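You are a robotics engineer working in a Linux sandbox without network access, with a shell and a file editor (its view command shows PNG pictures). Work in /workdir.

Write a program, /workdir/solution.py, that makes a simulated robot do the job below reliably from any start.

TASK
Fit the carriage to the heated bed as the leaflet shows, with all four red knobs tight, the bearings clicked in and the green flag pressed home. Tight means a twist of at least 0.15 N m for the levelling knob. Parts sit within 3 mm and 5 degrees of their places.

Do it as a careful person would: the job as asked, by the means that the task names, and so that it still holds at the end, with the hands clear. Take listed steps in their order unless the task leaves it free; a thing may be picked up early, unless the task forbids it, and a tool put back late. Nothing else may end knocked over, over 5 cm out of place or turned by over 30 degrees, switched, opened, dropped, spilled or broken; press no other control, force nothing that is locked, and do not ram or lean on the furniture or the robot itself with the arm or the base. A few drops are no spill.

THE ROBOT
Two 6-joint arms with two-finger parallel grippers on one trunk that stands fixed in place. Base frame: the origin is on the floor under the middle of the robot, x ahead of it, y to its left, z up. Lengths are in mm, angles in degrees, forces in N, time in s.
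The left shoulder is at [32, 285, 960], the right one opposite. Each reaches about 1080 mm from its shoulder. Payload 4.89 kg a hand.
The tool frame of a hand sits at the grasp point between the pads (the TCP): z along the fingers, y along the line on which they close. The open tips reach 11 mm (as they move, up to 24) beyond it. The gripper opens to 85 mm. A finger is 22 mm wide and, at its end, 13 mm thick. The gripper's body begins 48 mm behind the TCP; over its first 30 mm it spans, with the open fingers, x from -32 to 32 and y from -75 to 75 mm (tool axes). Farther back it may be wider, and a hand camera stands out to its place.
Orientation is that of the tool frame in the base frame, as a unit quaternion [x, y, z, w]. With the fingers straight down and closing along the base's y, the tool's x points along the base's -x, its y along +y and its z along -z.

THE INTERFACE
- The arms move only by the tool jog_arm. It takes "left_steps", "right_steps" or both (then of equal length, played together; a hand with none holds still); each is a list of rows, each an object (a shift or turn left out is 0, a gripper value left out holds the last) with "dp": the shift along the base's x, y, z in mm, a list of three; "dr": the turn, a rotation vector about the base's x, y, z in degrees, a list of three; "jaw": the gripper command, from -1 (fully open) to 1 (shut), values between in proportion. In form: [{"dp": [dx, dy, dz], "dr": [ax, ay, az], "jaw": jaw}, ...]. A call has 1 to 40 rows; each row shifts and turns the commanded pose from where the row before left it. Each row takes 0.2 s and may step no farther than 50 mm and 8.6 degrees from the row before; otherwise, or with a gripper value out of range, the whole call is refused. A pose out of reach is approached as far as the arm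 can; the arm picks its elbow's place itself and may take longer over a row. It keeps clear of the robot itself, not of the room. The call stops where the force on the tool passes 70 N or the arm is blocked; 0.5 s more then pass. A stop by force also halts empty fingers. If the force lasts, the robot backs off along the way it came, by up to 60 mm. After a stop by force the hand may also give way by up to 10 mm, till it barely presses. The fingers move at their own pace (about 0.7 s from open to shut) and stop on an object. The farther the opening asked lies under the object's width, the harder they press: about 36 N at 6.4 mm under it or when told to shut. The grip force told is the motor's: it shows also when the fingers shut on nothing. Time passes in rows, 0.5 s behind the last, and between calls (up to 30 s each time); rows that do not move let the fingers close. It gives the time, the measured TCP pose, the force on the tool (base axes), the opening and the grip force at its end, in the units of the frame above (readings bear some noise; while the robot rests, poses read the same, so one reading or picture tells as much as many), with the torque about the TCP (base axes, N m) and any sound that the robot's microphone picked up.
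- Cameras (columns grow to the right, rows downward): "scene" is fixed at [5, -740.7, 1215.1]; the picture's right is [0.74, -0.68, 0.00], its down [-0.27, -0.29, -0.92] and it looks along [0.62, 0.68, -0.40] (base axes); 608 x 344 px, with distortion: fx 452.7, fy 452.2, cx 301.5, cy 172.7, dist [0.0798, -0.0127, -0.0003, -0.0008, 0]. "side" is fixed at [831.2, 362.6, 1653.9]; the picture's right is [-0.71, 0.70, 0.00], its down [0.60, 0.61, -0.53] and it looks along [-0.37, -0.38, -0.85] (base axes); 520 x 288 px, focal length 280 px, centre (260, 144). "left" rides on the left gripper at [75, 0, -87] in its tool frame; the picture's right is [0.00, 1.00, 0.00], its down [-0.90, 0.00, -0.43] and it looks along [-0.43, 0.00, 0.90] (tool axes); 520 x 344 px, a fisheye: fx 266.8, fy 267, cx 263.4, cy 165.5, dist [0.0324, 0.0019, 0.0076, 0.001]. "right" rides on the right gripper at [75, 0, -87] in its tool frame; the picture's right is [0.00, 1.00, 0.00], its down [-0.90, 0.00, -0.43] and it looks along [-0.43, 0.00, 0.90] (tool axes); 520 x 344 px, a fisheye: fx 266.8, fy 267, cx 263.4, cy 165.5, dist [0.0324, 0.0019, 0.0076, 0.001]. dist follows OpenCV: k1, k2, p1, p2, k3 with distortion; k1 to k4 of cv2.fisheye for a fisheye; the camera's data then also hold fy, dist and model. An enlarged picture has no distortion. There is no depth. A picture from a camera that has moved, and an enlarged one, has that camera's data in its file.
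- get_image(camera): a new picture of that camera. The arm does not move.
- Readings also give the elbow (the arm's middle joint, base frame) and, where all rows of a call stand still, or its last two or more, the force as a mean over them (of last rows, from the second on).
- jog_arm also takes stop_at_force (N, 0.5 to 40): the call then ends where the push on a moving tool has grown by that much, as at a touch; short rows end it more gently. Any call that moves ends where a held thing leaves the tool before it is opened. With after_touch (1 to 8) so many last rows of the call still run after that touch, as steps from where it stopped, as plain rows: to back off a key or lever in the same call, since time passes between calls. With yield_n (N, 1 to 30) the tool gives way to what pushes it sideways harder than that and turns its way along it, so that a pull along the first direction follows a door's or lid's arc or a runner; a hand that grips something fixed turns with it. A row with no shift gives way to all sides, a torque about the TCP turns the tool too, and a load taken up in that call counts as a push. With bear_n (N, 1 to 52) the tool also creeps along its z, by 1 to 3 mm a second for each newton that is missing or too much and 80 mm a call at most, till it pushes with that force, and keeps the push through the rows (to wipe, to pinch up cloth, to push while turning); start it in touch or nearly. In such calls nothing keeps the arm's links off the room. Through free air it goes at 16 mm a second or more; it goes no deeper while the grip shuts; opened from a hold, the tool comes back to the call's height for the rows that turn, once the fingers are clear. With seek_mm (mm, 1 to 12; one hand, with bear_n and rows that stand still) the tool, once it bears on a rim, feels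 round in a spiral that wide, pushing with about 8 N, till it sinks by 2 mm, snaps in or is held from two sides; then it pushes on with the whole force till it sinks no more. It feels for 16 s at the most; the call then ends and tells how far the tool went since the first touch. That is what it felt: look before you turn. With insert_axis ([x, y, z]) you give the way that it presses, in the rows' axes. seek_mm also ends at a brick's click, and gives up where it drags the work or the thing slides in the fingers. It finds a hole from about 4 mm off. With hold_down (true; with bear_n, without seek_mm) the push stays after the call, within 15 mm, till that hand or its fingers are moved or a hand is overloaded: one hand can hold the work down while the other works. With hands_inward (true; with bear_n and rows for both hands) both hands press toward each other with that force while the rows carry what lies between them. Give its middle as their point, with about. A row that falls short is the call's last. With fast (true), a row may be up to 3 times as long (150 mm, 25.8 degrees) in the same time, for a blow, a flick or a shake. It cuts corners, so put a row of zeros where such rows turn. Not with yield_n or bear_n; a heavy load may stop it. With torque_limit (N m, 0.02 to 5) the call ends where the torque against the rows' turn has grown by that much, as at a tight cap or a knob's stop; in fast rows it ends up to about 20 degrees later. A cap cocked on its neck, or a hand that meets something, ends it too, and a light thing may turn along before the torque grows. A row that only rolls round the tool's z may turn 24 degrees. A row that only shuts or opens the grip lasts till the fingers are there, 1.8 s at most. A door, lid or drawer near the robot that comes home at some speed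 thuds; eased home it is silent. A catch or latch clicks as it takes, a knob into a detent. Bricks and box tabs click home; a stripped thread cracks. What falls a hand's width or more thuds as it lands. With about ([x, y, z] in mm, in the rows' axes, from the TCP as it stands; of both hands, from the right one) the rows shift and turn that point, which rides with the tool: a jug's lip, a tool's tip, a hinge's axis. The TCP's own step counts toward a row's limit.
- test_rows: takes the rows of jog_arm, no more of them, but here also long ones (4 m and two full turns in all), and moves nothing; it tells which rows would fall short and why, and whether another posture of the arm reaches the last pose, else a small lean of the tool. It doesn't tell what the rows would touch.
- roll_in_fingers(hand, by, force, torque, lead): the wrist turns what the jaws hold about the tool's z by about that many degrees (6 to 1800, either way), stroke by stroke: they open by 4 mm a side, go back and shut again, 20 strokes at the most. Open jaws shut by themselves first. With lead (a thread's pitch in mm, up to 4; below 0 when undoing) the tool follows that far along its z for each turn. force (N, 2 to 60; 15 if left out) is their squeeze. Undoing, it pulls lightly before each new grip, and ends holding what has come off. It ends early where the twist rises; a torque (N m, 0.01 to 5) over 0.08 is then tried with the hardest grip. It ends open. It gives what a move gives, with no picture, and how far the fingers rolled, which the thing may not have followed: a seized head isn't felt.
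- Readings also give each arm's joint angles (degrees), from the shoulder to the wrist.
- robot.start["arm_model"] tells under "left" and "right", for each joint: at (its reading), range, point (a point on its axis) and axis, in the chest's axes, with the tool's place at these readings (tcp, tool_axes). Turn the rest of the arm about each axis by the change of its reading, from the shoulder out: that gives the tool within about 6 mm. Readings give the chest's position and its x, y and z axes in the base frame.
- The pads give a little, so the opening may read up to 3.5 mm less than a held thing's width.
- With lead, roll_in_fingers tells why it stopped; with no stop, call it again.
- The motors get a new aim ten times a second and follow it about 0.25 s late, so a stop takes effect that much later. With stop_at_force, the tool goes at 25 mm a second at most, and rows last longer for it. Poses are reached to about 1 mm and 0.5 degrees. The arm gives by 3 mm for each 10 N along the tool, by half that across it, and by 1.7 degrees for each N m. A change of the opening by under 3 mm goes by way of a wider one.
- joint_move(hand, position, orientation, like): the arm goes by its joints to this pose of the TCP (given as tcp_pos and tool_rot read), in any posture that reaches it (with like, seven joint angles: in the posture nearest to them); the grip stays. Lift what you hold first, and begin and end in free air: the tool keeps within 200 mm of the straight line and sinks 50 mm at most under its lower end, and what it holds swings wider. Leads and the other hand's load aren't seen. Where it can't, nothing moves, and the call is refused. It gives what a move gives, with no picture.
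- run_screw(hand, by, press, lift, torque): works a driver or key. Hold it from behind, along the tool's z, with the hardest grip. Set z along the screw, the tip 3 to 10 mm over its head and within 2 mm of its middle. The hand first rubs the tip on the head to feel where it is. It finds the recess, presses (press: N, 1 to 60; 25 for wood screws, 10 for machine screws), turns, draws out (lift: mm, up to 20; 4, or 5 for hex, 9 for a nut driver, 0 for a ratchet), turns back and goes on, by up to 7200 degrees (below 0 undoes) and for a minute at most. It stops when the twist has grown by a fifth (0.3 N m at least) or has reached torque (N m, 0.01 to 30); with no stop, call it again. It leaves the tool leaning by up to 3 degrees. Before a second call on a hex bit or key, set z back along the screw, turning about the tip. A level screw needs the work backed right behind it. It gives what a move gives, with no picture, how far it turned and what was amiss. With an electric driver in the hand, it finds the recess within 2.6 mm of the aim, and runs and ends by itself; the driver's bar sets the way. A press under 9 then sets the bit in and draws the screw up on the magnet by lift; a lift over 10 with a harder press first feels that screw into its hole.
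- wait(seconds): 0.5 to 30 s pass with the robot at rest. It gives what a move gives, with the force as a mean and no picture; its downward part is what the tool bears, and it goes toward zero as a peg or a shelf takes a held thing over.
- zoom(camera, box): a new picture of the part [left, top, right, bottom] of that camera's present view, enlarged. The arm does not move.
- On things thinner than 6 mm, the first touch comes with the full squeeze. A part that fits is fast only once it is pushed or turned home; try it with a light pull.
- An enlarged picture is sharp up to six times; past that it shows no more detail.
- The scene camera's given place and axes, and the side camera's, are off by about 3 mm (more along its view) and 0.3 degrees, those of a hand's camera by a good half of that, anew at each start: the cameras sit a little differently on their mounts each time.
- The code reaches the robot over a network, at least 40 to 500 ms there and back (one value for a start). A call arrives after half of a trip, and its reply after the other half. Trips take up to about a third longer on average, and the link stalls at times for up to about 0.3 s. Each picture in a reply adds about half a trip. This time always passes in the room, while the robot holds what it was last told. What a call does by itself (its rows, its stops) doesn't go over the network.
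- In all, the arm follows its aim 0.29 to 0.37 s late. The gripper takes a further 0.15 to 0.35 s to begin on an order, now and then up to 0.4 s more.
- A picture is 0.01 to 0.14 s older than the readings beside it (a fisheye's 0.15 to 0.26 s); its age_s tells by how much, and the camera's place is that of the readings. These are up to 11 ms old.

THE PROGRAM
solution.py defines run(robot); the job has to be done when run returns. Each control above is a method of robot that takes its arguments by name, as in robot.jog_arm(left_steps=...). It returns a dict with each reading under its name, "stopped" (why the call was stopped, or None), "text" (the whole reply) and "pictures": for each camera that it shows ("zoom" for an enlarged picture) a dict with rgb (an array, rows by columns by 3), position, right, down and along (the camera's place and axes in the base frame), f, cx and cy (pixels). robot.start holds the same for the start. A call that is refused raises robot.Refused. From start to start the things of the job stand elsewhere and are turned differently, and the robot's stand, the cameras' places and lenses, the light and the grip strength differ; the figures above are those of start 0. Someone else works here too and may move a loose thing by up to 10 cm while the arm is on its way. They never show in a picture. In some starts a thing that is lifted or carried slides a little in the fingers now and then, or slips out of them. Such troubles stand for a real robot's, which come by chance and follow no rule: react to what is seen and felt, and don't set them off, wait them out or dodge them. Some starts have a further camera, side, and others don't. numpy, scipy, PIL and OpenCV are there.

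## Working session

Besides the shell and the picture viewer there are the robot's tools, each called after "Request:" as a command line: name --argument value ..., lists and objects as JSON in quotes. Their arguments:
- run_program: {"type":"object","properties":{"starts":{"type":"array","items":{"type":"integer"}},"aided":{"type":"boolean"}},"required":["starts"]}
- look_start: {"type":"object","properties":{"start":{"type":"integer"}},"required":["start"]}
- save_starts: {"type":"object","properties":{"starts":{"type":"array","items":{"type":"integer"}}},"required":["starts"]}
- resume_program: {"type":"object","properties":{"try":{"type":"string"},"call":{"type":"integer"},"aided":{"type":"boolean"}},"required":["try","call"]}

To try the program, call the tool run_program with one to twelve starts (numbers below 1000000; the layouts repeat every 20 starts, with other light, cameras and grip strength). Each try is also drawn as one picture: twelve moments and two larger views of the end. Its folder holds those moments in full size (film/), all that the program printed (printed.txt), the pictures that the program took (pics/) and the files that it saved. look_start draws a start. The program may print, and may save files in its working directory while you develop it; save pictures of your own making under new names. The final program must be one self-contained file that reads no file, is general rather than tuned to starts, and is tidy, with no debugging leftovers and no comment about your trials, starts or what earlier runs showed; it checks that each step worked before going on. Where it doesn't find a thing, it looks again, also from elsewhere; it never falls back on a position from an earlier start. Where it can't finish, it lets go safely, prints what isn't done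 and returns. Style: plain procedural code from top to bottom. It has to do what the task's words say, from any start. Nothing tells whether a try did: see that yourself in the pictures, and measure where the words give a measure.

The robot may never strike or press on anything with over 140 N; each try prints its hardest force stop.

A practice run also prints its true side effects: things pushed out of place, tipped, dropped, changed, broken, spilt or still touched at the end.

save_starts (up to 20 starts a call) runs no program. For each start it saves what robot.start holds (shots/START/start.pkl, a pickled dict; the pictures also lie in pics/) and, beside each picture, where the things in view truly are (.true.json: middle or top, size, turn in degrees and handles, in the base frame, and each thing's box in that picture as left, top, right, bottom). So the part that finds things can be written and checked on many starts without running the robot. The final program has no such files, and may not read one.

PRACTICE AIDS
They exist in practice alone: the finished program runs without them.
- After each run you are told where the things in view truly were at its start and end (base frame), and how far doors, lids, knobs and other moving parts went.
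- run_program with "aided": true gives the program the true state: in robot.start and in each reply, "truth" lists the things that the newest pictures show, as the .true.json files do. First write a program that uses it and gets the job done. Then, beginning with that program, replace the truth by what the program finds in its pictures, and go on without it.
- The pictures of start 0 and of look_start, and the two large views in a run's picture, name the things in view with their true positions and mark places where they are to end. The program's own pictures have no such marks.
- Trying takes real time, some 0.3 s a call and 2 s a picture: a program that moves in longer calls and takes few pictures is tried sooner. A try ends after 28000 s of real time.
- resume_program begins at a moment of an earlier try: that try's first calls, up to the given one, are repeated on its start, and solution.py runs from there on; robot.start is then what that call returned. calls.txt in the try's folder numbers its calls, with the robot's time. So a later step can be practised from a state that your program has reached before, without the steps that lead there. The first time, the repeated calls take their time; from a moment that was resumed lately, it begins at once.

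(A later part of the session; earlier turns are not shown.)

View /tmp/a.png

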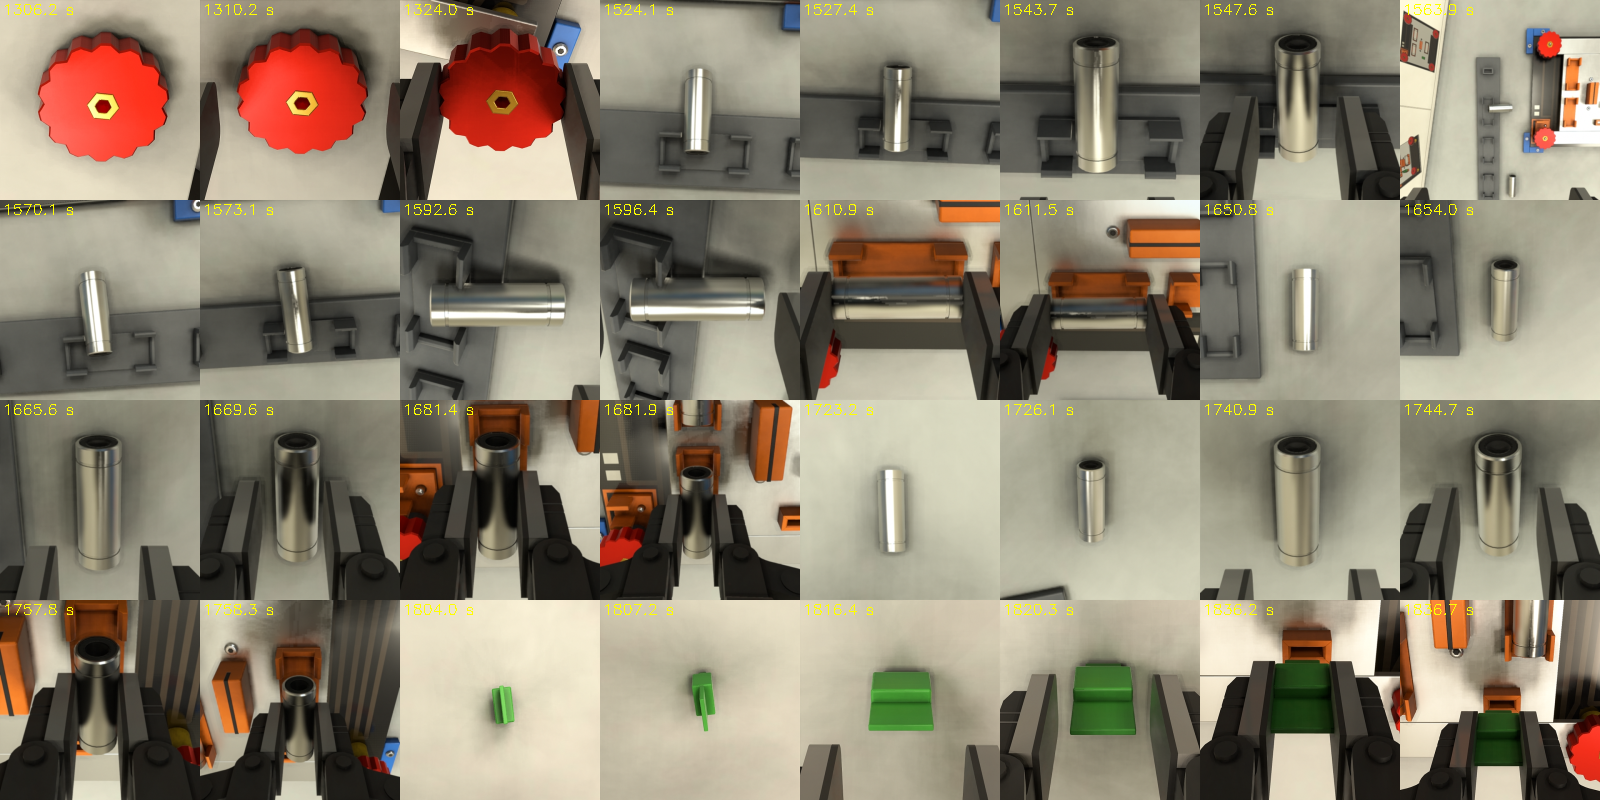

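View /workdir/runs/035_start206/film.png

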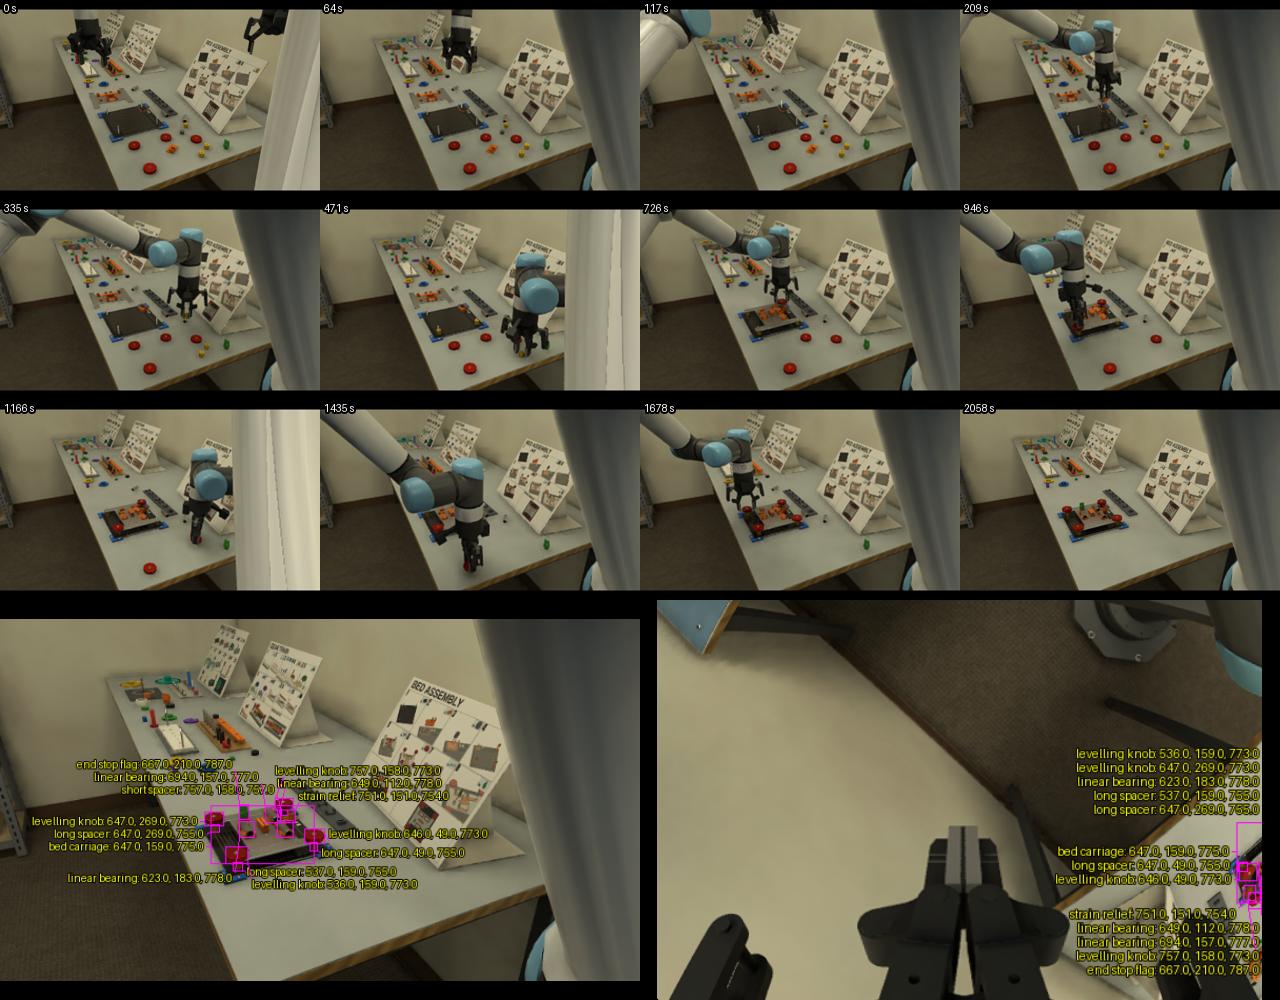

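Request:
run_program --starts '[201,202,203,204,205,210,211,212]'

```text
start 201: the program ran to its end; ended at 1736 s after 809 calls; force stops 0; side effects: none; picture: runs/036_start201/film.png
truly, at the start (base frame, mm): strain relief middle [559.0, -299.0, 748.0], turned -60.0 degrees; short spacer middle [334.0, -208.0, 747.0], turned 41.0 degrees; long spacer middle [723.0, -333.0, 749.0], turned 64.0 degrees; long spacer middle [363.0, -246.0, 749.0], turned 92.0 degrees; long spacer middle [681.0, 22.0, 749.0], turned -178.0 degrees; bed carriage middle [436.0, 226.0, 751.0], turned -89.0 degrees; linear bearing middle [763.0, 179.0, 747.0], turned 52.0 degrees; linear bearing middle [670.0, 242.0, 747.0], turned -83.0 degrees; linear bearing middle [566.0, 147.0, 747.0], turned -10.0 degrees; levelling knob middle [487.0, -231.0, 745.0], turned 77.0 degrees; levelling knob middle [629.0, -253.0, 745.0], turned 67.0 degrees; levelling knob middle [351.0, -308.0, 745.0], turned 2.0 degrees; levelling knob middle [391.0, -182.0, 745.0], turned 155.0 degrees; end stop flag middle [588.0, -132.0, 758.0], turned -166.0 degrees; bearing rest middle [620.0, 75.0, 749.0], turned -90.0 degrees; heated bed middle [445.0, -30.0, 761.0], turned -90.0 degrees
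truly, at the end (base frame, mm): strain relief middle [524.0, 38.0, 754.0], turned -91.0 degrees; short spacer middle [523.0, 47.0, 757.0], turned -38.0 degrees; long spacer middle [367.0, 48.0, 755.0], turned 54.0 degrees; long spacer middle [522.0, -109.0, 755.0], turned 69.0 degrees; long spacer middle [367.0, -108.0, 755.0], turned 142.0 degrees; bed carriage middle [445.0, -31.0, 775.0], turned -90.0 degrees; linear bearing middle [411.0, -31.0, 778.0], turned 90.0 degrees; linear bearing middle [479.0, 1.0, 777.0], turned -90.0 degrees; linear bearing middle [479.0, -63.0, 778.0], turned -90.0 degrees; levelling knob middle [367.0, -108.0, 773.0], turned 72.0 degrees; levelling knob middle [523.0, -109.0, 773.0], turned 31.0 degrees; levelling knob middle [367.0, 48.0, 773.0], turned -2.0 degrees; levelling knob middle [523.0, 47.0, 773.0], turned 124.0 degrees; end stop flag middle [423.0, 19.0, 787.0], turned -90.0 degrees; gear train base middle [410.0, 680.0, 779.0], turned -90.0 degrees; double gear middle [375.0, 480.0, 749.0], turned -59.0 degrees
All parts are fitted.

start 202: the program ran to its end; ended at 1826 s after 849 calls; force stops 0; side effects: none; picture: runs/036_start202/film.png
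truly, at the start (base frame, mm): strain relief middle [711.0, -160.0, 748.0], turned -174.0 degrees; short spacer middle [542.0, 3.0, 747.0], turned -31.0 degrees; long spacer middle [275.0, -231.0, 749.0], turned -117.0 degrees; long spacer middle [428.0, -77.0, 749.0], turned -115.0 degrees; long spacer middle [285.0, -137.0, 749.0], turned 2.0 degrees; bed carriage middle [394.0, 331.0, 751.0], turned 179.0 degrees; linear bearing middle [629.0, -92.0, 747.0], turned 143.0 degrees; linear bearing middle [600.0, 388.0, 747.0], turned -25.0 degrees; linear bearing middle [470.0, -131.0, 747.0], turned -104.0 degrees; levelling knob middle [551.0, -52.0, 745.0], turned -172.0 degrees; levelling knob middle [338.0, -111.0, 745.0], turned -115.0 degrees; levelling knob middle [559.0, -141.0, 745.0], turned -106.0 degrees; levelling knob middle [424.0, -234.0, 745.0], turned -36.0 degrees; end stop flag middle [626.0, 290.0, 758.0], turned -109.0 degrees; bearing rest middle [570.0, 175.0, 749.0], turned -90.0 degrees; bed leaflet middle [755.0, 179.0, 873.0], turned -91.0 degrees
truly, at the end (base frame, mm): strain relief middle [473.0, 139.0, 754.0], turned -90.0 degrees; short spacer middle [472.0, 149.0, 757.0], turned 148.0 degrees; long spacer middle [316.0, 148.0, 755.0], turned -119.0 degrees; long spacer middle [472.0, -8.0, 755.0], turned -109.0 degrees; long spacer middle [316.0, -8.0, 755.0], turned -20.0 degrees; bed carriage middle [395.0, 70.0, 775.0], turned -90.0 degrees; linear bearing middle [429.0, 102.0, 777.0], turned 90.0 degrees; linear bearing middle [361.0, 70.0, 778.0], turned -90.0 degrees; linear bearing middle [429.0, 38.0, 778.0], turned -90.0 degrees; levelling knob middle [317.0, -8.0, 773.0], turned -162.0 degrees; levelling knob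 middle [472.0, 148.0, 773.0], turned 70.0 degrees; levelling knob middle [473.0, -8.0, 773.0], turned -151.0 degrees; levelling knob middle [316.0, 148.0, 773.0], turned -35.0 degrees; end stop flag middle [373.0, 119.0, 787.0], turned -90.0 degrees; double gear middle [325.0, 580.0, 749.0], turned -59.0 degrees; gear spacer middle [305.0, 505.0, 753.0], turned 90.0 degrees
The knob slipped as it was lifted.
The knob is not fitted yet: looking for it again.
The knob slipped as it was lifted.
The knob is not fitted yet: looking for it again.
All parts are fitted.

start 203: the program ran to its end; ended at 1816 s after 874 calls; force stops 0; side effects: none; picture: runs/036_start203/film.png
truly, at the start (base frame, mm): strain relief middle [558.0, -140.0, 748.0], turned -177.0 degrees; short spacer middle [492.0, -155.0, 747.0], turned 6.0 degrees; long spacer middle [282.0, -337.0, 749.0], turned 69.0 degrees; long spacer middle [413.0, -366.0, 749.0], turned -167.0 degrees; long spacer middle [533.0, -218.0, 749.0], turned -29.0 degrees; bed carriage middle [325.0, 197.0, 751.0], turned -98.0 degrees; linear bearing middle [475.0, 15.0, 747.0], turned 105.0 degrees; linear bearing middle [585.0, 146.0, 747.0], turned 21.0 degrees; linear bearing middle [407.0, -242.0, 747.0], turned 83.0 degrees; levelling knob middle [252.0, -213.0, 745.0], turned -100.0 degrees; levelling knob middle [318.0, -180.0, 745.0], turned -96.0 degrees; levelling knob middle [527.0, -320.0, 745.0], turned 64.0 degrees; levelling knob middle [433.0, -314.0, 745.0], turned 23.0 degrees; end stop flag middle [598.0, 199.0, 758.0], turned -105.0 degrees; bed leaflet middle [705.0, -138.0, 873.0], turned -92.0 degrees; bearing rest middle [520.0, 75.0, 749.0], turned -90.0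 degrees
truly, at the end (base frame, mm): strain relief middle [424.0, 39.0, 754.0], turned -89.0 degrees; short spacer middle [423.0, 48.0, 757.0], turned 96.0 degrees; long spacer middle [267.0, -109.0, 755.0], turned 102.0 degrees; long spacer middle [266.0, 47.0, 755.0], turned -94.0 degrees; long spacer middle [423.0, -108.0, 755.0], turned -121.0 degrees; bed carriage middle [345.0, -29.0, 775.0], turned -90.0 degrees; linear bearing middle [379.0, -61.0, 778.0], turned 91.0 degrees; linear bearing middle [311.0, -30.0, 778.0], turned -90.0 degrees; linear bearing middle [379.0, 3.0, 777.0], turned 90.0 degrees; levelling knob middle [267.0, -108.0, 773.0], turned -144.0 degrees; levelling knob middle [423.0, 48.0, 773.0], turned -142.0 degrees; levelling knob middle [267.0, 48.0, 773.0], turned 62.0 degrees; levelling knob middle [423.0, -108.0, 773.0], turned -4.0 degrees; end stop flag middle [323.0, 21.0, 787.0], turned 90.0 degrees; bridge pillar middle [438.0, 630.0, 764.0], turned 90.0 degrees; bridge pillar middle [438.0, 590.0, 764.0], turned 90.0 degrees
The strain relief is not fitted yet: looking for it again.
The strain relief is not fitted yet: looking for it again.
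All parts are fitted.

start 204: the program ran to its end; ended at 1795 s after 793 calls; force stops 0; side effects: none; picture: runs/036_start204/film.png
truly, at the start (base frame, mm): strain relief middle [506.0, -115.0, 748.0], turned 11.0 degrees; short spacer middle [427.0, -254.0, 747.0], turned 150.0 degrees; long spacer middle [232.0, -329.0, 749.0], turned 45.0 degrees; long spacer middle [439.0, -180.0, 749.0], turned -148.0 degrees; long spacer middle [224.0, -370.0, 749.0], turned 69.0 degrees; bed carriage middle [351.0, 228.0, 751.0], turned 20.0 degrees; linear bearing middle [656.0, 208.0, 747.0], turned 142.0 degrees; linear bearing middle [472.0, 71.0, 747.0], turned 86.0 degrees; linear bearing middle [456.0, -21.0, 747.0], turned -80.0 degrees; levelling knob middle [253.0, -232.0, 745.0], turned -1.0 degrees; levelling knob middle [503.0, -183.0, 745.0], turned -107.0 degrees; levelling knob middle [342.0, -253.0, 745.0], turned -74.0 degrees; levelling knob middle [324.0, -336.0, 745.0], turned 44.0 degrees; end stop flag middle [550.0, -251.0, 758.0], turned 67.0 degrees; bed leaflet middle [711.0, -137.0, 873.0], turned -101.0 degrees; bearing rest middle [534.0, 87.0, 749.0], turned -89.0 degrees
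truly, at the end (base frame, mm): strain relief middle [423.0, 39.0, 754.0], turned -90.0 degrees; short spacer middle [423.0, 47.0, 757.0], turned 65.0 degrees; long spacer middle [267.0, -108.0, 755.0], turned 57.0 degrees; long spacer middle [422.0, -109.0, 755.0], turned -152.0 degrees; long spacer middle [267.0, 47.0, 755.0], turned 122.0 degrees; bed carriage middle [344.0, -31.0, 775.0], turned -90.0 degrees; linear bearing middle [310.0, -31.0, 778.0], turned -90.0 degrees; linear bearing middle [378.0, 1.0, 777.0], turned 90.0 degrees; linear bearing middle [379.0, -63.0, 778.0], turned -90.0 degrees; levelling knob middle [266.0, -108.0, 773.0], turned -23.0 degrees; levelling knob middle [422.0, 48.0, 773.0], turned 153.0 degrees; levelling knob middle [422.0, -108.0, 773.0], turned -89.0 degrees; levelling knob middle [266.0, 48.0, 773.0], turned -3.0 degrees; end stop flag middle [323.0, 19.0, 787.0], turned 90.0 degrees; hand crank middle [438.0, 536.0, 764.0], turned -90.0 degrees; gear bridge middle [489.0, 680.0, 759.0], turned -90.0 degrees
All parts are fitted.

start 205: the program ran to its end; ended at 1756 s after 793 calls; force stops 0; side effects: none; picture: runs/036_start205/film.png
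truly, at the start (base frame, mm): strain relief middle [578.0, -196.0, 748.0], turned -96.0 degrees; short spacer middle [213.0, -224.0, 747.0], turned 146.0 degrees; long spacer middle [365.0, -292.0, 749.0], turned 69.0 degrees; long spacer middle [302.0, -252.0, 749.0], turned -98.0 degrees; long spacer middle [481.0, -209.0, 749.0], turned -92.0 degrees; bed carriage middle [349.0, 184.0, 751.0], turned 79.0 degrees; linear bearing middle [479.0, -9.0, 747.0], turned -68.0 degrees; linear bearing middle [589.0, 181.0, 748.0], turned -25.0 degrees; linear bearing middle [488.0, -124.0, 747.0], turned -37.0 degrees; levelling knob middle [446.0, -290.0, 745.0], turned -70.0 degrees; levelling knob middle [291.0, -308.0, 745.0], turned -55.0 degrees; levelling knob middle [519.0, -315.0, 745.0], turned -157.0 degrees; levelling knob middle [387.0, -376.0, 745.0], turned 130.0 degrees; end stop flag middle [542.0, 201.0, 758.0], turned 61.0 degrees; bed leaflet middle [731.0, -93.0, 873.0], turned -97.0 degrees; bearing rest middle [546.0, 23.0, 749.0], turned -82.0 degrees
truly, at the end (base frame, mm): strain relief middle [423.0, -10.0, 754.0], turned -90.0 degrees; short spacer middle [422.0, -1.0, 757.0], turned -131.0 degrees; long spacer middle [266.0, -2.0, 755.0], turned 125.0 degrees; long spacer middle [422.0, -158.0, 755.0], turned -129.0 degrees; long spacer middle [266.0, -157.0, 755.0], turned -30.0 degrees; bed carriage middle [344.0, -79.0, 775.0], turned -90.0 degrees; linear bearing middle [378.0, -47.0, 777.0], turned -90.0 degrees; linear bearing middle [310.0, -79.0, 778.0], turned 91.0 degrees; linear bearing middle [378.0, -111.0, 778.0], turned 90.0 degrees; levelling knob middle [422.0, -1.0, 773.0], turned -102.0 degrees; levelling knob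 middle [267.0, -157.0, 773.0], turned -82.0 degrees; levelling knob middle [423.0, -157.0, 773.0], turned 172.0 degrees; levelling knob middle [266.0, -1.0, 773.0], turned 141.0 degrees; end stop flag middle [322.0, -29.0, 787.0], turned 90.0 degrees; gear train base middle [310.0, 630.0, 779.0], turned -90.0 degrees; bridge pillar middle [438.0, 580.0, 764.0], turned 90.0 degrees
All parts are fitted.

start 210: the program ran to its end; ended at 1832 s after 829 calls; force stops 0; side effects: none; picture: runs/036_start210/film.png
truly, at the start (base frame, mm): strain relief middle [599.0, -157.0, 748.0], turned 84.0 degrees; short spacer middle [514.0, -153.0, 747.0], turned -22.0 degrees; long spacer middle [496.0, -188.0, 749.0], turned 90.0 degrees; long spacer middle [455.0, -174.0, 749.0], turned -140.0 degrees; long spacer middle [519.0, -117.0, 749.0], turned -100.0 degrees; bed carriage middle [446.0, 289.0, 751.0], turned -101.0 degrees; linear bearing middle [579.0, 82.0, 747.0], turned -57.0 degrees; linear bearing middle [598.0, -80.0, 747.0], turned 136.0 degrees; linear bearing middle [710.0, 290.0, 747.0], turned 166.0 degrees; levelling knob middle [370.0, -276.0, 745.0], turned -111.0 degrees; levelling knob middle [344.0, -187.0, 745.0], turned -49.0 degrees; levelling knob middle [584.0, -260.0, 745.0], turned -81.0 degrees; levelling knob middle [453.0, -289.0, 745.0], turned 58.0 degrees; end stop flag middle [638.0, -187.0, 758.0], turned 28.0 degrees; bearing rest middle [620.0, 125.0, 749.0], turned -90.0 degrees; bed leaflet middle [809.0, -2.0, 873.0], turned -85.0 degrees
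truly, at the end (base frame, mm): strain relief middle [524.0, 89.0, 754.0], turned -92.0 degrees; short spacer middle [523.0, 98.0, 757.0], turned -149.0 degrees; long spacer middle [367.0, 97.0, 755.0], turned 85.0 degrees; long spacer middle [368.0, -59.0, 755.0], turned -120.0 degrees; long spacer middle [523.0, -58.0, 755.0], turned -159.0 degrees; bed carriage middle [445.0, 20.0, 775.0], turned -90.0 degrees; linear bearing middle [479.0, -12.0, 778.0], turned -90.0 degrees; linear bearing middle [479.0, 52.0, 777.0], turned 89.0 degrees; linear bearing middle [411.0, 20.0, 778.0], turned 90.0 degrees; levelling knob middle [367.0, -58.0, 773.0], turned -124.0 degrees; levelling knob middle [523.0, 98.0, 773.0], turned -82.0 degrees; levelling knob middle [367.0, 98.0, 773.0], turned -77.0 degrees; levelling knob middle [523.0, -58.0, 773.0], turned 41.0 degrees; end stop flag middle [423.0, 70.0, 787.0], turned 90.0 degrees; double gear middle [375.0, 530.0, 749.0], turned -59.0 degrees; gear train base middle [410.0, 730.0, 779.0], turned -90.0 degrees
The knob is no longer where it was measured.
The knob is not fitted yet: looking for it again.
All parts are fitted.

start 211: the program ran to its end; ended at 1638 s after 828 calls; force stops 0; side effects: none; picture: runs/036_start211/film.png
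truly, at the start (base frame, mm): strain relief middle [500.0, -162.0, 748.0], turned 8.0 degrees; short spacer middle [562.0, -197.0, 747.0], turned 7.0 degrees; long spacer middle [409.0, -130.0, 749.0], turned -59.0 degrees; long spacer middle [305.0, -106.0, 749.0], turned 139.0 degrees; long spacer middle [617.0, -171.0, 749.0], turned 117.0 degrees; bed carriage middle [408.0, 266.0, 751.0], turned 174.0 degrees; linear bearing middle [538.0, 378.0, 747.0], turned -88.0 degrees; linear bearing middle [592.0, 319.0, 747.0], turned -41.0 degrees; linear bearing middle [541.0, 222.0, 747.0], turned -87.0 degrees; levelling knob middle [491.0, -225.0, 745.0], turned 117.0 degrees; levelling knob middle [356.0, -261.0, 745.0], turned 75.0 degrees; levelling knob middle [706.0, -192.0, 745.0], turned -71.0 degrees; levelling knob middle [427.0, -196.0, 745.0], turned -91.0 degrees; end stop flag middle [575.0, 165.0, 758.0], turned -78.0 degrees; bed leaflet middle [769.0, 102.0, 873.0], turned -88.0 degrees; bearing rest middle [620.0, 125.0, 749.0], turned -90.0 degrees
truly, at the end (base frame, mm): strain relief middle [523.0, 90.0, 754.0], turned -90.0 degrees; short spacer middle [522.0, 99.0, 757.0], turned 104.0 degrees; long spacer middle [522.0, -58.0, 755.0], turned -58.0 degrees; long spacer middle [366.0, -57.0, 755.0], turned 123.0 degrees; long spacer middle [366.0, 99.0, 755.0], turned -174.0 degrees; bed carriage middle [445.0, 20.0, 775.0], turned -90.0 degrees; linear bearing middle [411.0, 20.0, 778.0], turned 90.0 degrees; linear bearing middle [479.0, 53.0, 777.0], turned -89.0 degrees; linear bearing middle [479.0, -11.0, 778.0], turned -89.0 degrees; levelling knob middle [366.0, -57.0, 773.0], turned 92.0 degrees; levelling knob middle [522.0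, -57.0, 773.0], turned 45.0 degrees; levelling knob middle [367.0, 99.0, 773.0], turned -131.0 degrees; levelling knob middle [523.0, 99.0, 773.0], turned -116.0 degrees; end stop flag middle [423.0, 70.0, 787.0], turned -90.0 degrees; double gear middle [375.0, 530.0, 749.0], turned -59.0 degrees; gear train base middle [410.0, 730.0, 779.0], turned -90.0 degrees
All parts are fitted.

start 212: the program ran to its end; ended at 1921 s after 805 calls; force stops 0; side effects: none; picture: runs/036_start212/film.png
truly, at the start (base frame, mm): strain relief middle [601.0, -184.0, 748.0], turned -9.0 degrees; short spacer middle [576.0, -243.0, 747.0], turned -142.0 degrees; long spacer middle [529.0, -190.0, 749.0], turned -42.0 degrees; long spacer middle [653.0, -135.0, 749.0], turned -137.0 degrees; long spacer middle [373.0, -296.0, 749.0], turned -36.0 degrees; bed carriage middle [471.0, 243.0, 751.0], turned -4.0 degrees; linear bearing middle [719.0, 8.0, 747.0], turned -127.0 degrees; linear bearing middle [607.0, 152.0, 747.0], turned -161.0 degrees; linear bearing middle [385.0, -193.0, 747.0], turned -60.0 degrees; levelling knob middle [450.0, -242.0, 745.0], turned 138.0 degrees; levelling knob middle [390.0, -352.0, 745.0], turned -47.0 degrees; levelling knob middle [709.0, -288.0, 745.0], turned -113.0 degrees; levelling knob middle [614.0, -324.0, 745.0], turned -65.0 degrees; end stop flag middle [355.0, -12.0, 758.0], turned -170.0 degrees; heated bed middle [495.0, -30.0, 761.0], turned -90.0 degrees; bearing rest middle [670.0, 75.0, 749.0], turned -90.0 degrees
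truly, at the end (base frame, mm): strain relief middle [573.0, 40.0, 754.0], turned -90.0 degrees; short spacer middle [572.0, 49.0, 757.0], turned -44.0 degrees; long spacer middle [572.0, -107.0, 755.0], turned -71.0 degrees; long spacer middle [417.0, -107.0, 755.0], turned -140.0 degrees; long spacer middle [416.0, 48.0, 755.0], turned 129.0 degrees; bed carriage middle [495.0, -29.0, 775.0], turned -90.0 degrees; linear bearing middle [461.0, -29.0, 778.0], turned 90.0 degrees; linear bearing middle [529.0, 2.0, 777.0], turned 90.0 degrees; linear bearing middle [528.0, -62.0, 778.0], turned 90.0 degrees; levelling knob middle [573.0, 48.0, 773.0], turned -46.0 degrees; levelling knob middle [417.0, 48.0, 773.0], turned -36.0 degrees; levelling knob middle [573.0, -108.0, 773.0], turned -154.0 degrees; levelling knob middle [417.0, -108.0, 773.0], turned -38.0 degrees; end stop flag middle [473.0, 21.0, 787.0], turned -90.0 degrees; gear train base middle [460.0, 680.0, 779.0], turned -90.0 degrees; double gear middle [425.0, 480.0, 749.0], turned -59.0 degrees
The carriage slipped as it was lifted.
The carriage is not fitted yet: looking for it again.
The knob slipped out of the fingers.
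The knob is not fitted yet: looking for it again.
All parts are fitted.
```

```bash
cd /workdir && ls -la solution.py && wc -l solution.py && md5sum solution.py && ls runs | tail -25 && cat runs/036_start203/printed.txt && ls runs/036_start203 && ls runs/036_start203/pics | grep png | head -70
```

```text
-rw-r--r-- 1 agent agent 81119 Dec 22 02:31 solution.py
1683 solution.py
eec4b8e467ac58815fd8cb4e2f6a30eb  solution.py
033_start199
033_start207
034_start10
034_start6
034_start8
035_start193
035_start194
035_start195
035_start196
035_start198
035_start200
035_start206
035_start217
035_start228
035_start229
035_start247
035_start259
036_start201
036_start202
036_start203
036_start204
036_start205
036_start210
036_start211
036_start212
The strain relief is not fitted yet: looking for it again.
The strain relief is not fitted yet: looking for it again.
All parts are fitted.
calls.txt
film
film.png
pics
printed.txt
solution.py
000_left.png
000_right.png
000_scene.png
000_side.png
004_zoom.png
006_zoom.png
010_zoom.png
013_zoom.png
016_zoom.png
019_zoom.png
021_zoom.png
024_zoom.png
029_zoom.png
031_zoom.png
034_zoom.png
037_zoom.png
039_zoom.png
042_zoom.png
044_zoom.png
047_zoom.png
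050_zoom.png
053_zoom.png
056_zoom.png
060_zoom.png
063_zoom.png
065_zoom.png
068_zoom.png
072_zoom.png
074_zoom.png
090_zoom.png
092_zoom.png
095_zoom.png
098_zoom.png
101_zoom.png
116_zoom.png
119_zoom.png
121_zoom.png
124_zoom.png
127_zoom.png
133_zoom.png
134_zoom.png
151_zoom.png
155_zoom.png
157_zoom.png
160_zoom.png
162_zoom.png
169_zoom.png
184_zoom.png
187_zoom.png
189_zoom.png
192_zoom.png
195_zoom.png
201_zoom.png
215_zoom.png
219_zoom.png
221_zoom.png
224_zoom.png
226_zoom.png
233_zoom.png
235_zoom.png
251_zoom.png
255_zoom.png
257_zoom.png
260_zoom.png
262_zoom.png
269_zoom.png
282_zoom.png
286_zoom.png
288_zoom.png
291_zoom.png
```

```bash
cd /workdir && cat solution.py | head -420
```

```text
"""Fit the carriage to the heated bed, in the order of the leaflet.

Every part has a small edge model. The models are fitted to enlarged pictures of the hand cameras:
on the bench before a grasp, in the fingers before a fit, and on the bed after it.
Lengths are in mm, angles in degrees, forces in N. Poses are 4 x 4 matrices.
"""
import functools
import itertools
import math

import cv2
import numpy as np
from numpy.linalg import inv, norm
from scipy.spatial.transform import Rotation


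# ---------------------------------------------------------------- poses

def frame(at=(0, 0, 0), turn=(0, 0, 0)):
    pose = np.eye(4)
    pose[:3, :3] = cv2.Rodrigues(np.radians(np.array(turn, float)))[0]
    pose[:3, 3] = at
    return pose


def upright(x, y, z, yaw=0.0):
    return frame((x, y, z), (0, 0, yaw))


def place(pose, points):
    return np.asarray(points, float) @ pose[:3, :3].T + pose[:3, 3]


def shifted(pose, by):
    return frame(by) @ pose


def nudged(pose, step, axes):
    """The pose shifted by step[:3] and turned by step[3:] about its own origin, both along the given axes."""
    out = frame(turn=axes @ step[3:]) @ pose
    out[:3, 3] = pose[:3, 3] + axes @ step[:3]
    return out


def turn_between(a, b):
    return np.degrees(Rotation.from_matrix(b[:3, :3] @ a[:3, :3].T).as_rotvec())


def first(pair):
    return pair[0]


def second(pair):
    return pair[1]


def wrap(angle):
    return (angle + 180) % 360 - 180


def heading(vector):
    return math.degrees(math.atan2(vector[1], vector[0]))


# ---------------------------------------------------------------- models of the things
# An edge sample is a point and a direction. A solid is a list of planes that bound it.

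def line(a, b, gap):
    a, b = np.array(a, float), np.array(b, float)
    count = max(2, round(norm(b - a) / gap))
    points = a + np.outer((np.arange(count) + 0.5) / count, b - a)
    return np.c_[points, np.tile((b - a) / norm(b - a), (count, 1))]


def outline(xs, ys, z, gap):
    corners = [(xs[0], ys[0], z), (xs[1], ys[0], z), (xs[1], ys[1], z), (xs[0], ys[1], z)]
    return np.vstack([line(corners[i - 1], corners[i], gap) for i in range(4)])


def ring(x, y, z, radius, count=16):
    a = np.linspace(0, 2 * np.pi, count, endpoint=False)
    return np.c_[x + radius * np.cos(a), y + radius * np.sin(a), z + 0 * a, -np.sin(a), np.cos(a), 0 * a]


def model(edges=(), planes=(), bounds=(), drums=()):
    """Edge samples, at most one solid (filled up to 14 planes), two points that bound it, and its cylinders."""
    return {"edges": np.vstack([np.zeros((0, 6)), *edges]),
            "solids": np.resize(np.array(planes, float), (min(1, len(planes)), 14, 4)),
            "bounds": np.array(bounds, float).reshape(-1, 3), "drums": list(drums)}


def marks(*edges):
    return model(edges)


def box(xs, ys, zs, gap=None):
    """A box; without a gap between edge samples it only hides and obstructs."""
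    xs, ys = sorted(xs), sorted(ys)
    edges = []
    if gap:
        edges += [outline(xs, ys, z, gap) for z in zs]
        edges += [line((x, y, zs[0]), (x, y, zs[1]), gap) for x in xs for y in ys if zs[1] - zs[0] > gap]
    planes = np.c_[np.vstack([np.eye(3), -np.eye(3)]), [xs[1], ys[1], zs[1], -xs[0], -ys[0], -zs[0]]]
    return model(edges, planes, list(zip(xs, ys, zs)))


def drum(x, y, zs, radius, count=0):
    """A cylinder along z, with so many edge samples on each rim."""
    a = np.arange(12) * np.pi / 6
    sides = np.c_[np.cos(a), np.sin(a), 0 * a, 0.965 * radius + x * np.cos(a) + y * np.sin(a)]
    planes = np.vstack([sides, (0, 0, 1, zs[1]), (0, 0, -1, -zs[0])])
    bounds = [(x - radius, y - radius, zs[0]), (x + radius, y + radius, zs[1])]
    return model([ring(x, y, z, radius, count) for z in zs], planes, bounds, [(x, y, zs, radius)] if count else [])


def joined(*shapes):
    whole = {key: np.vstack([shape[key] for shape in shapes]) for key in ("edges", "solids", "bounds")}
    return {**whole, "drums": [d for shape in shapes for d in shape["drums"]],
            "bounds": np.array([whole["bounds"].min(0), whole["bounds"].max(0)])}


def cradle(x, y, z, gap):
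    """The four claws and two end walls that hold a bearing."""
    claws = [box((x + 14 * a, x + 26 * a), (y + 7.85 * b, y + 10.9 * b), (z, z + 11.6), gap)
             for a in SIGNS for b in SIGNS]
    walls = [box((x + 23 * a, x + 26 * a), (y - 8, y + 8), (z, z + 6)) for a in SIGNS]
    return joined(*claws, *walls)


def spacer(height):
    ends = [ring(0, 0, z, 2.7, 12) for z in (0, height)]
    return joined(drum(0, 0, (-height / 2, height / 2), 8, 32), marks(*[e - (0, 0, height / 2, 0, 0, 0) for e in ends]))


def knob_rim(z, radius):
    """The rim of a knob has 14 lobes."""
    corners = [(r * math.cos(a), r * math.sin(a), z) for k in range(14)
               for r, share in ((radius - 1.8, 0), (radius, 0.33), (radius, 0.67))
               for a in [2 * math.pi * (k + share) / 14]]
    return np.vstack([line(corners[i - 1], corners[i], 9) for i in range(len(corners))])


def leaflet():
    """An A3 sheet with printed frames that leans back on a prop. Its origin is the middle of its foot."""
    sheet = frame(turn=(63.5, 0, 0))
    edges = np.vstack([outline((-210, 210), (3, 297), 0, 6), outline((-199, 199), (11, 102), 0, 6),
                       line((0, 11, 0), (0, 190, 0), 4)])
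    edges = edges[edges[:, 1] < 190]
    edges = np.c_[place(sheet, edges[:, :3]), place(sheet, edges[:, 3:])]
    planes = [(*sheet[:3, 2], 0), (0, 0.975, 0.222, 190), (1, 0, 0, 210), (-1, 0, 0, 210),
              (0, 0, 1, 266), (0, 0, -1, 0)]
    return model([edges], planes, [(-210, 0, 0), (210, 195, 266)])


SIGNS = (-1, 1)
STUDS = [(-78, 78), (78, 78), (78, -78), (-78, -78)]
CRADLES = [(32, 34), (-32, 34), (0, -34)]
SOCKET = (-50, -22)
STUD_TOP = 42

SHAPES = {
    "bed": joined(
        box((-100, 100), (-100, 100), (0, 6)),
        marks(*[line((-70, 99.8 * a, 6), (70, 99.8 * a, 6), 6) for a in SIGNS],
              *[line((99.8 * a, -70, 6), (99.8 * a, 70, 6), 6) for a in SIGNS],
              outline((-93, -44.8), (62.85, 98.5), 6, 2), outline((-90.57, -47.23), (65.28, 96.07), 6, 2)),
        *[drum(x, y, (6, STUD_TOP), 2) for x, y in STUDS], drum(-57, 73, (6, 13.5), 2),
        *[box((72.1 * a, 112.4 * a), (100.8 * b, 112.4 * b), (0, 6)) for a in SIGNS for b in SIGNS],
        *[box((100.8 * a, 112.4 * a), (72.1 * b, 100.8 * b), (0, 6)) for a in SIGNS for b in SIGNS]),
    "strain relief": joined(
        box((-21, 21), (-13, 13), (0, 4), 2), box((3, 6), (-1, 13), (4, 16), 2), box((18, 21), (-1, 13), (4, 16), 2),
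        marks(ring(-9, -1, 4, 2.45), ring(12, -6, 4, 2.45))),
    "short spacer": spacer(14),
    "long spacer": spacer(18),
    "carriage": joined(
        box((-65.8, 65.8), (-49.8, 49.8), (0, 4), 8),
        *[box((65.8 * a, 89.7 * a), (-88.6, 88.6), (0, 4), 8) for a in SIGNS],
        box((-17.9, 17.9), (-6.9, 6.9), (4, 21.8), 4), box((-55.2, -44.8), (-31.2, -12.8), (4, 13), 3),
        *[cradle(x, y, 4, 6) for x, y in CRADLES],
        *[box((x - 26, x + 26), (y - 10.9, y + 10.9), (4, 4.6)) for x, y in CRADLES],
        *[drum(24 * a, 0, (4, 7), 3.5) for a in SIGNS],
        marks(*[ring(x, y, 4, 2.6, 12) for x, y in STUDS],
              *[line((x - 14, y + 10.9 * b, 4.6), (x + 14, y + 10.9 * b, 4.6), 4) for x, y in CRADLES for b in SIGNS])),
    "knob": joined(
        drum(0, 0, (-5, 5.5), 19.8),
        marks(knob_rim(5.5, 19.55), knob_rim(-5, 20), *[ring(0, 0, 5.5 * a, 2.25, 12) for a in SIGNS])),
    "bearing": joined(
        drum(0, 0, (-22, 22), 7.5, 28),
        marks(*[ring(0, 0, z * a, radius, 28) for a in SIGNS for z, radius in ((17.5, 7.5), (22.5, 6.3))])),
    "flag": joined(
        box((-2, 2), (-6, 6), (0, 9), 1.5), box((-5, 5), (-9, 9), (9, 22.5), 1.5),
        box((-1, 1), (-9, 9), (22.5, 36), 1.5)),
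    "rest": joined(
        box((-145, 145), (-22, 22), (0, 6), 6), *[cradle(x, 0, 6, 6) for x in (-104, -28, 48)],
        box((114.5, 125.5), (-9.5, 9.5), (6, 15), 4)),
    "leaflet": leaflet(),
    "next workplace": box((-1200, -450), (200, 500), (0, 266)),
    "bench": box((-2000, 2000), (-2000, 2000), (-100, 0)),
}


# ---------------------------------------------------------------- fitting models to pictures

def project(picture, points):
    local = (points - picture["pose"][:3, 3]) @ picture["pose"][:3, :3]
    return picture["centre"] + picture["f"] * local[..., :2] / np.maximum(local[..., 2:], 1e-3)


def on_level(picture, pixels, z):
    """Where the rays of these pixels meet the level plane at height z."""
    flat = (np.asarray(pixels, float) - picture["centre"]) / picture["f"]
    rays = np.concatenate([flat, np.ones_like(flat[..., :1])], -1) @ picture["pose"][:3, :3].T
    eye = picture["pose"][:3, 3]
    return eye + rays * (z - eye[2]) / rays[..., 2:]


def sample(image, pixels):
    pixels = pixels.astype(np.float32)
    return cv2.remap(image, pixels[..., 0], pixels[..., 1], cv2.INTER_LINEAR, borderMode=cv2.BORDER_REPLICATE)


def in_view(picture, pixels, border=4):
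    return ((pixels > border) & (pixels < np.array(picture["rgb"].shape[1::-1]) - 1 - border)).all(-1)


def hidden(points, eye, shape, pose):
    """Which of the points the shape hides from the eye."""
    back, planes = inv(pose), shape["solids"].transpose(1, 0, 2).astype(np.float32)
    outside = planes[..., :3] @ place(back, points).T.astype(np.float32) - planes[..., 3:] + 0.08
    rate = planes[..., :3] @ place(back, eye)[:, None].astype(np.float32) - planes[..., 3:] + 0.08 - outside
    share = -outside / np.where(rate == 0, 1e-9, rate)
    return (np.where(rate < 0, share, 0).max(0, initial=0) < np.where(rate > 0, share, 1).min(0, initial=1)).any(0)


def seen_edges(shape, pose, picture, others=(), most=1000):
    """The model's edge samples that the picture can show; others are (shape, pose) pairs that may hide them."""
    eye = picture["pose"][:3, 3]
    own_eye = place(inv(pose), eye)
    edges = [shape["edges"]]
    for x, y, zs, radius in shape["drums"]:
        towards = math.atan2(own_eye[1] - y, own_eye[0] - x)
        spread = math.acos(min(1, radius / max(1e-6, math.hypot(own_eye[0] - x, own_eye[1] - y))))
        for a in (towards - spread, towards + spread):
            foot = (x + radius * math.cos(a), y + radius * math.sin(a))
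            edges.append(line((*foot, zs[0]), (*foot, zs[1]), 1.5))
    edges = np.vstack(edges)
    edges = edges[np.linspace(0, len(edges) - 1, min(most, len(edges))).astype(int)]
    points = place(pose, edges[:, :3])
    rays = edges[:, :3] - own_eye
    keep = in_view(picture, project(picture, points)) & (abs((rays * edges[:, 3:]).sum(1)) < 0.98 * norm(rays, axis=1))
    for other in [(shape, pose), picture["hand"], *others]:
        keep[keep] = ~hidden(points[keep], eye, *other)
    return edges[keep]


def edge_pixels(picture, pose, edges):
    """Pixel and unit normal of each edge sample."""
    pixels = project(picture, place(pose, edges[:, :3]))
    along = project(picture, place(pose, edges[:, :3] + 0.2 * edges[:, 3:])) - pixels
    along /= norm(along, axis=1, keepdims=True) + 1e-9
    return pixels, along[:, ::-1] * (-1, 1)


def pixels_per_mm(picture, point):
    return picture["f"] / max(20.0, (point - picture["pose"][:3, 3]) @ picture["pose"][:3, 2])


def match_edges(picture, pose, edges, reach):
    """For each sample the picture's best edge within reach (pixels) along its normal, and whether there is one."""
    pixels, normals = edge_pixels(picture, pose, edges)
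    steps = np.arange(-math.ceil(reach) - 1, math.ceil(reach) + 1.01, 0.5)
    across = pixels[:, None] + steps[:, None] * normals[:, None]
    profile = sum(sample(picture["tone"], across + k * normals[:, None, ::-1] * (1, -1)) for k in (-2, 0, 2)) / 3
    slope = norm(profile[:, 2:] - profile[:, :-2], axis=2)
    inner = slope[:, 1:-1]
    peaks = inner * (inner >= slope[:, 2:]) * (inner > slope[:, :-2])
    best = (np.sqrt(peaks) * np.exp(-0.5 * (steps[2:-2] / (0.8 * reach)) ** 2)).argmax(1)
    before, top, after = (slope[np.arange(len(edges)), best + k] for k in range(3))
    found = steps[best + 2] + 0.25 * (before - after) / np.minimum(before - 2 * top + after, -1e-6)
    return pixels + found[:, None] * normals, normals, peaks[np.arange(len(edges)), best] > 0.03


def robust_step(errors, give, drawn, width):
    """Solve for the unknowns of errors(unknowns); each has a prior of spread give, already drawn by so much."""
    count = len(give)
    start = errors(np.zeros(count))
    slopes = np.stack([(errors(0.01 * unit) - start) / 0.01 for unit in np.eye(count)], 1)
    step = np.zeros(count)
    for _ in range(6):
        weights = 4 / (1 + ((start + slopes @ step) / width) ** 2) ** 2
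        step = np.linalg.solve(slopes.T @ (weights[:, None] * slopes) + np.diag(1 / give ** 2),
                               -slopes.T @ (weights * start) - drawn / give ** 2)
    return step


def fit(shape, pose, pictures, give, axes=np.eye(3), others=(), reaches=(0.8, 0.5, 0.4)):
    """Refine a pose, and tell the share of edges found. give is how freely it may shift and turn along the axes."""
    give = np.array(give, float)
    drawn = np.zeros(6)
    for reach in reaches:
        found, total = [], 0
        for picture in pictures:
            edges = seen_edges(shape, pose, picture, others)
            total += len(edges)
            if len(edges):
                scale = pixels_per_mm(picture, place(pose, edges[:, :3].mean(0)))
                unit = max(scale, 4.0)
                pixels, normals, good = match_edges(picture, pose, edges, reach * unit)
                found.append((picture, edges[good, :3], pixels[good], normals[good] / unit))
        if sum(len(item[1]) for item in found) < 12:
            return pose, 0.0

        def errors(step):
            moved = nudged(pose, step, axes)
            return np.concatenate([((project(p, place(moved, points)) - pixels) * normals).sum(1)
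                                   for p, points, pixels, normals in found])

        step = robust_step(errors, give, drawn, reach / 2)
        share = (abs(errors(step)) < 0.3).sum() / total
        pose, drawn = nudged(pose, step, axes), drawn + step
    return pose, share


def edge_maps(picture, shrink, widen):
    """How clearly an edge with each of 12 normals passes near each pixel of the shrunken picture."""
    if (shrink, widen) not in picture["maps"]:
        tone = cv2.resize(picture["tone"], None, fx=1 / shrink, fy=1 / shrink, interpolation=cv2.INTER_AREA)
        gx, gy = (cv2.Sobel(tone, cv2.CV_32F, *order, scale=0.125) for order in ((1, 0), (0, 1)))
        slopes = [norm(gx * math.cos(a) + gy * math.sin(a), axis=2) for a in np.arange(12) * np.pi / 12]
        clear = [cv2.dilate(np.maximum(slopes[k] - 1.5 * slopes[k - 6], 0), np.ones((widen, widen))) for k in range(12)]
        picture["maps"][shrink, widen] = np.pad(np.stack([c / (c + 0.05) for c in clear]), ((0, 0), (1, 1), (1, 1)))
    return picture["maps"][shrink, widen]


def edge_scores(shape, pose, picture, shifts, grain, others):
    """How clearly the picture shows the shape's edges at the pose, for each of the shifts."""
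    edges = seen_edges(shape, pose, picture, others, 120)
    if len(edges) < 12:
        return np.zeros(len(shifts))
    scale = pixels_per_mm(picture, pose[:3, 3])
    shrink = max(1, round(0.6 * scale))
    maps = edge_maps(picture, shrink, 1 + 2 * int(grain * scale / shrink / 2))
    normals = edge_pixels(picture, pose, edges)[1]
    layer = np.rint(np.arctan2(normals[:, 1], normals[:, 0]) * 12 / np.pi).astype(np.int32) % 12
    local = place(inv(picture["pose"]) @ pose, edges[:, :3]).astype(np.float32)
    shifts = (shifts @ picture["pose"][:3, :3]).astype(np.float32)
    zoom = np.float32(picture["f"] / shrink) / np.maximum(local[:, 2] + shifts[:, 2:], 1)
    column, row = (((local[:, k] + shifts[:, k:k + 1]) * zoom + np.float32((picture["centre"][k] + 0.5) / shrink + 1))
                   .clip(0, maps.shape[2 - k] - 1).astype(np.int32) for k in (0, 1))
    return maps.take((layer * maps.shape[1] + row) * maps.shape[2] + column).mean(1)


def search(shape, poses, pictures, radii, grain=0.7, axes=np.eye(3), others=()):
    """Try the poses, each shifted by up to radii along the axes. Returns (score, pose) pairs, the best first."""
    steps = [grain * np.arange(-int(radius / grain), int(radius / grain) + 1) for radius in radii]
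    shifts = np.stack(np.meshgrid(*steps), -1).reshape(-1, 3) @ axes.T
    results = []
    for pose in poses:
        scores = np.mean([edge_scores(shape, pose, picture, shifts, grain, others) for picture in pictures], 0)
        results.append((float(scores.max()), shifted(pose, shifts[scores.argmax()]) if scores.any() else pose))
    return sorted(results, key=lambda result: -result[0])


def best_pose(shape, poses, picture, radii, grain, axes=np.eye(3), others=()):
    return search(shape, poses, [picture], radii, grain, axes, others)[0][1]


# ---------------------------------------------------------------- the robot

HANDS = ("left", "right")
FINGERS_DOWN = frame(turn=(0, 180, 0))
CAMERA_TILT = 25.5
CAMERA = frame((75, 0, -87), (0, -CAMERA_TILT, 0)) @ frame(turn=(0, 0, 90))

now = {}      # the newest readings
aim = {}      # the commanded pose of each hand
bias = {}     # how far each hand camera's readings are shifted and turned in the base's axes
mount = {}    # the correction of each hand camera's place on its hand
lens = {}     # each hand camera's own data
arm = {}      # each arm's model
offset = {}   # the correction of each arm's readings, so that both see the bed at the same place
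things = []   # what stands in its place or has been fitted: kind and pose
parts = []    # the loose parts that were seen: kind, pose and score
misses = []   # the kinds and places of parts that could not be confirmed or taken there
fumbles = []  # the tool poses of grasps that failed
sounds = []   # what was heard


def note(reply):
    now.update({key: value for key, value in reply.items() if key != "pictures"})
    sounds.extend(text for text in reply["text"].splitlines() if text.startswith("heard"))
    return reply


def tool(hand):
    turn = np.degrees(Rotation.from_quat(now[hand + "_tool_rot"]).as_rotvec())
    return offset[hand] @ frame(now[hand + "_tcp_pos"], turn)


def opening(hand):
    return now[hand + "_grip_width"]


def tip_length(width):
    """How far the fingertips reach beyond the TCP at this opening."""
    return float(np.interp(width, (0, 21, 32, 42, 53, 64, 75, 85), (24.2, 24, 23.3, 22.2, 20.3, 17.7, 14.5, 11)))


def fingers(width):
    tip = tip_length(width)
    return joined(*[box((-11, 11), (a * width / 2, a * (width / 2 + 13)), (tip - 60, tip)) for a in SIGNS],
                  box((-32, 32), (-75, 75), (-78, -48)))


def shoulder(hand):
    return np.add(now["chest position"], arm[hand]["point"][0])


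def azimuth(hand, point):
    """The heading of the arm's plane when its wrist stands over the point."""
```

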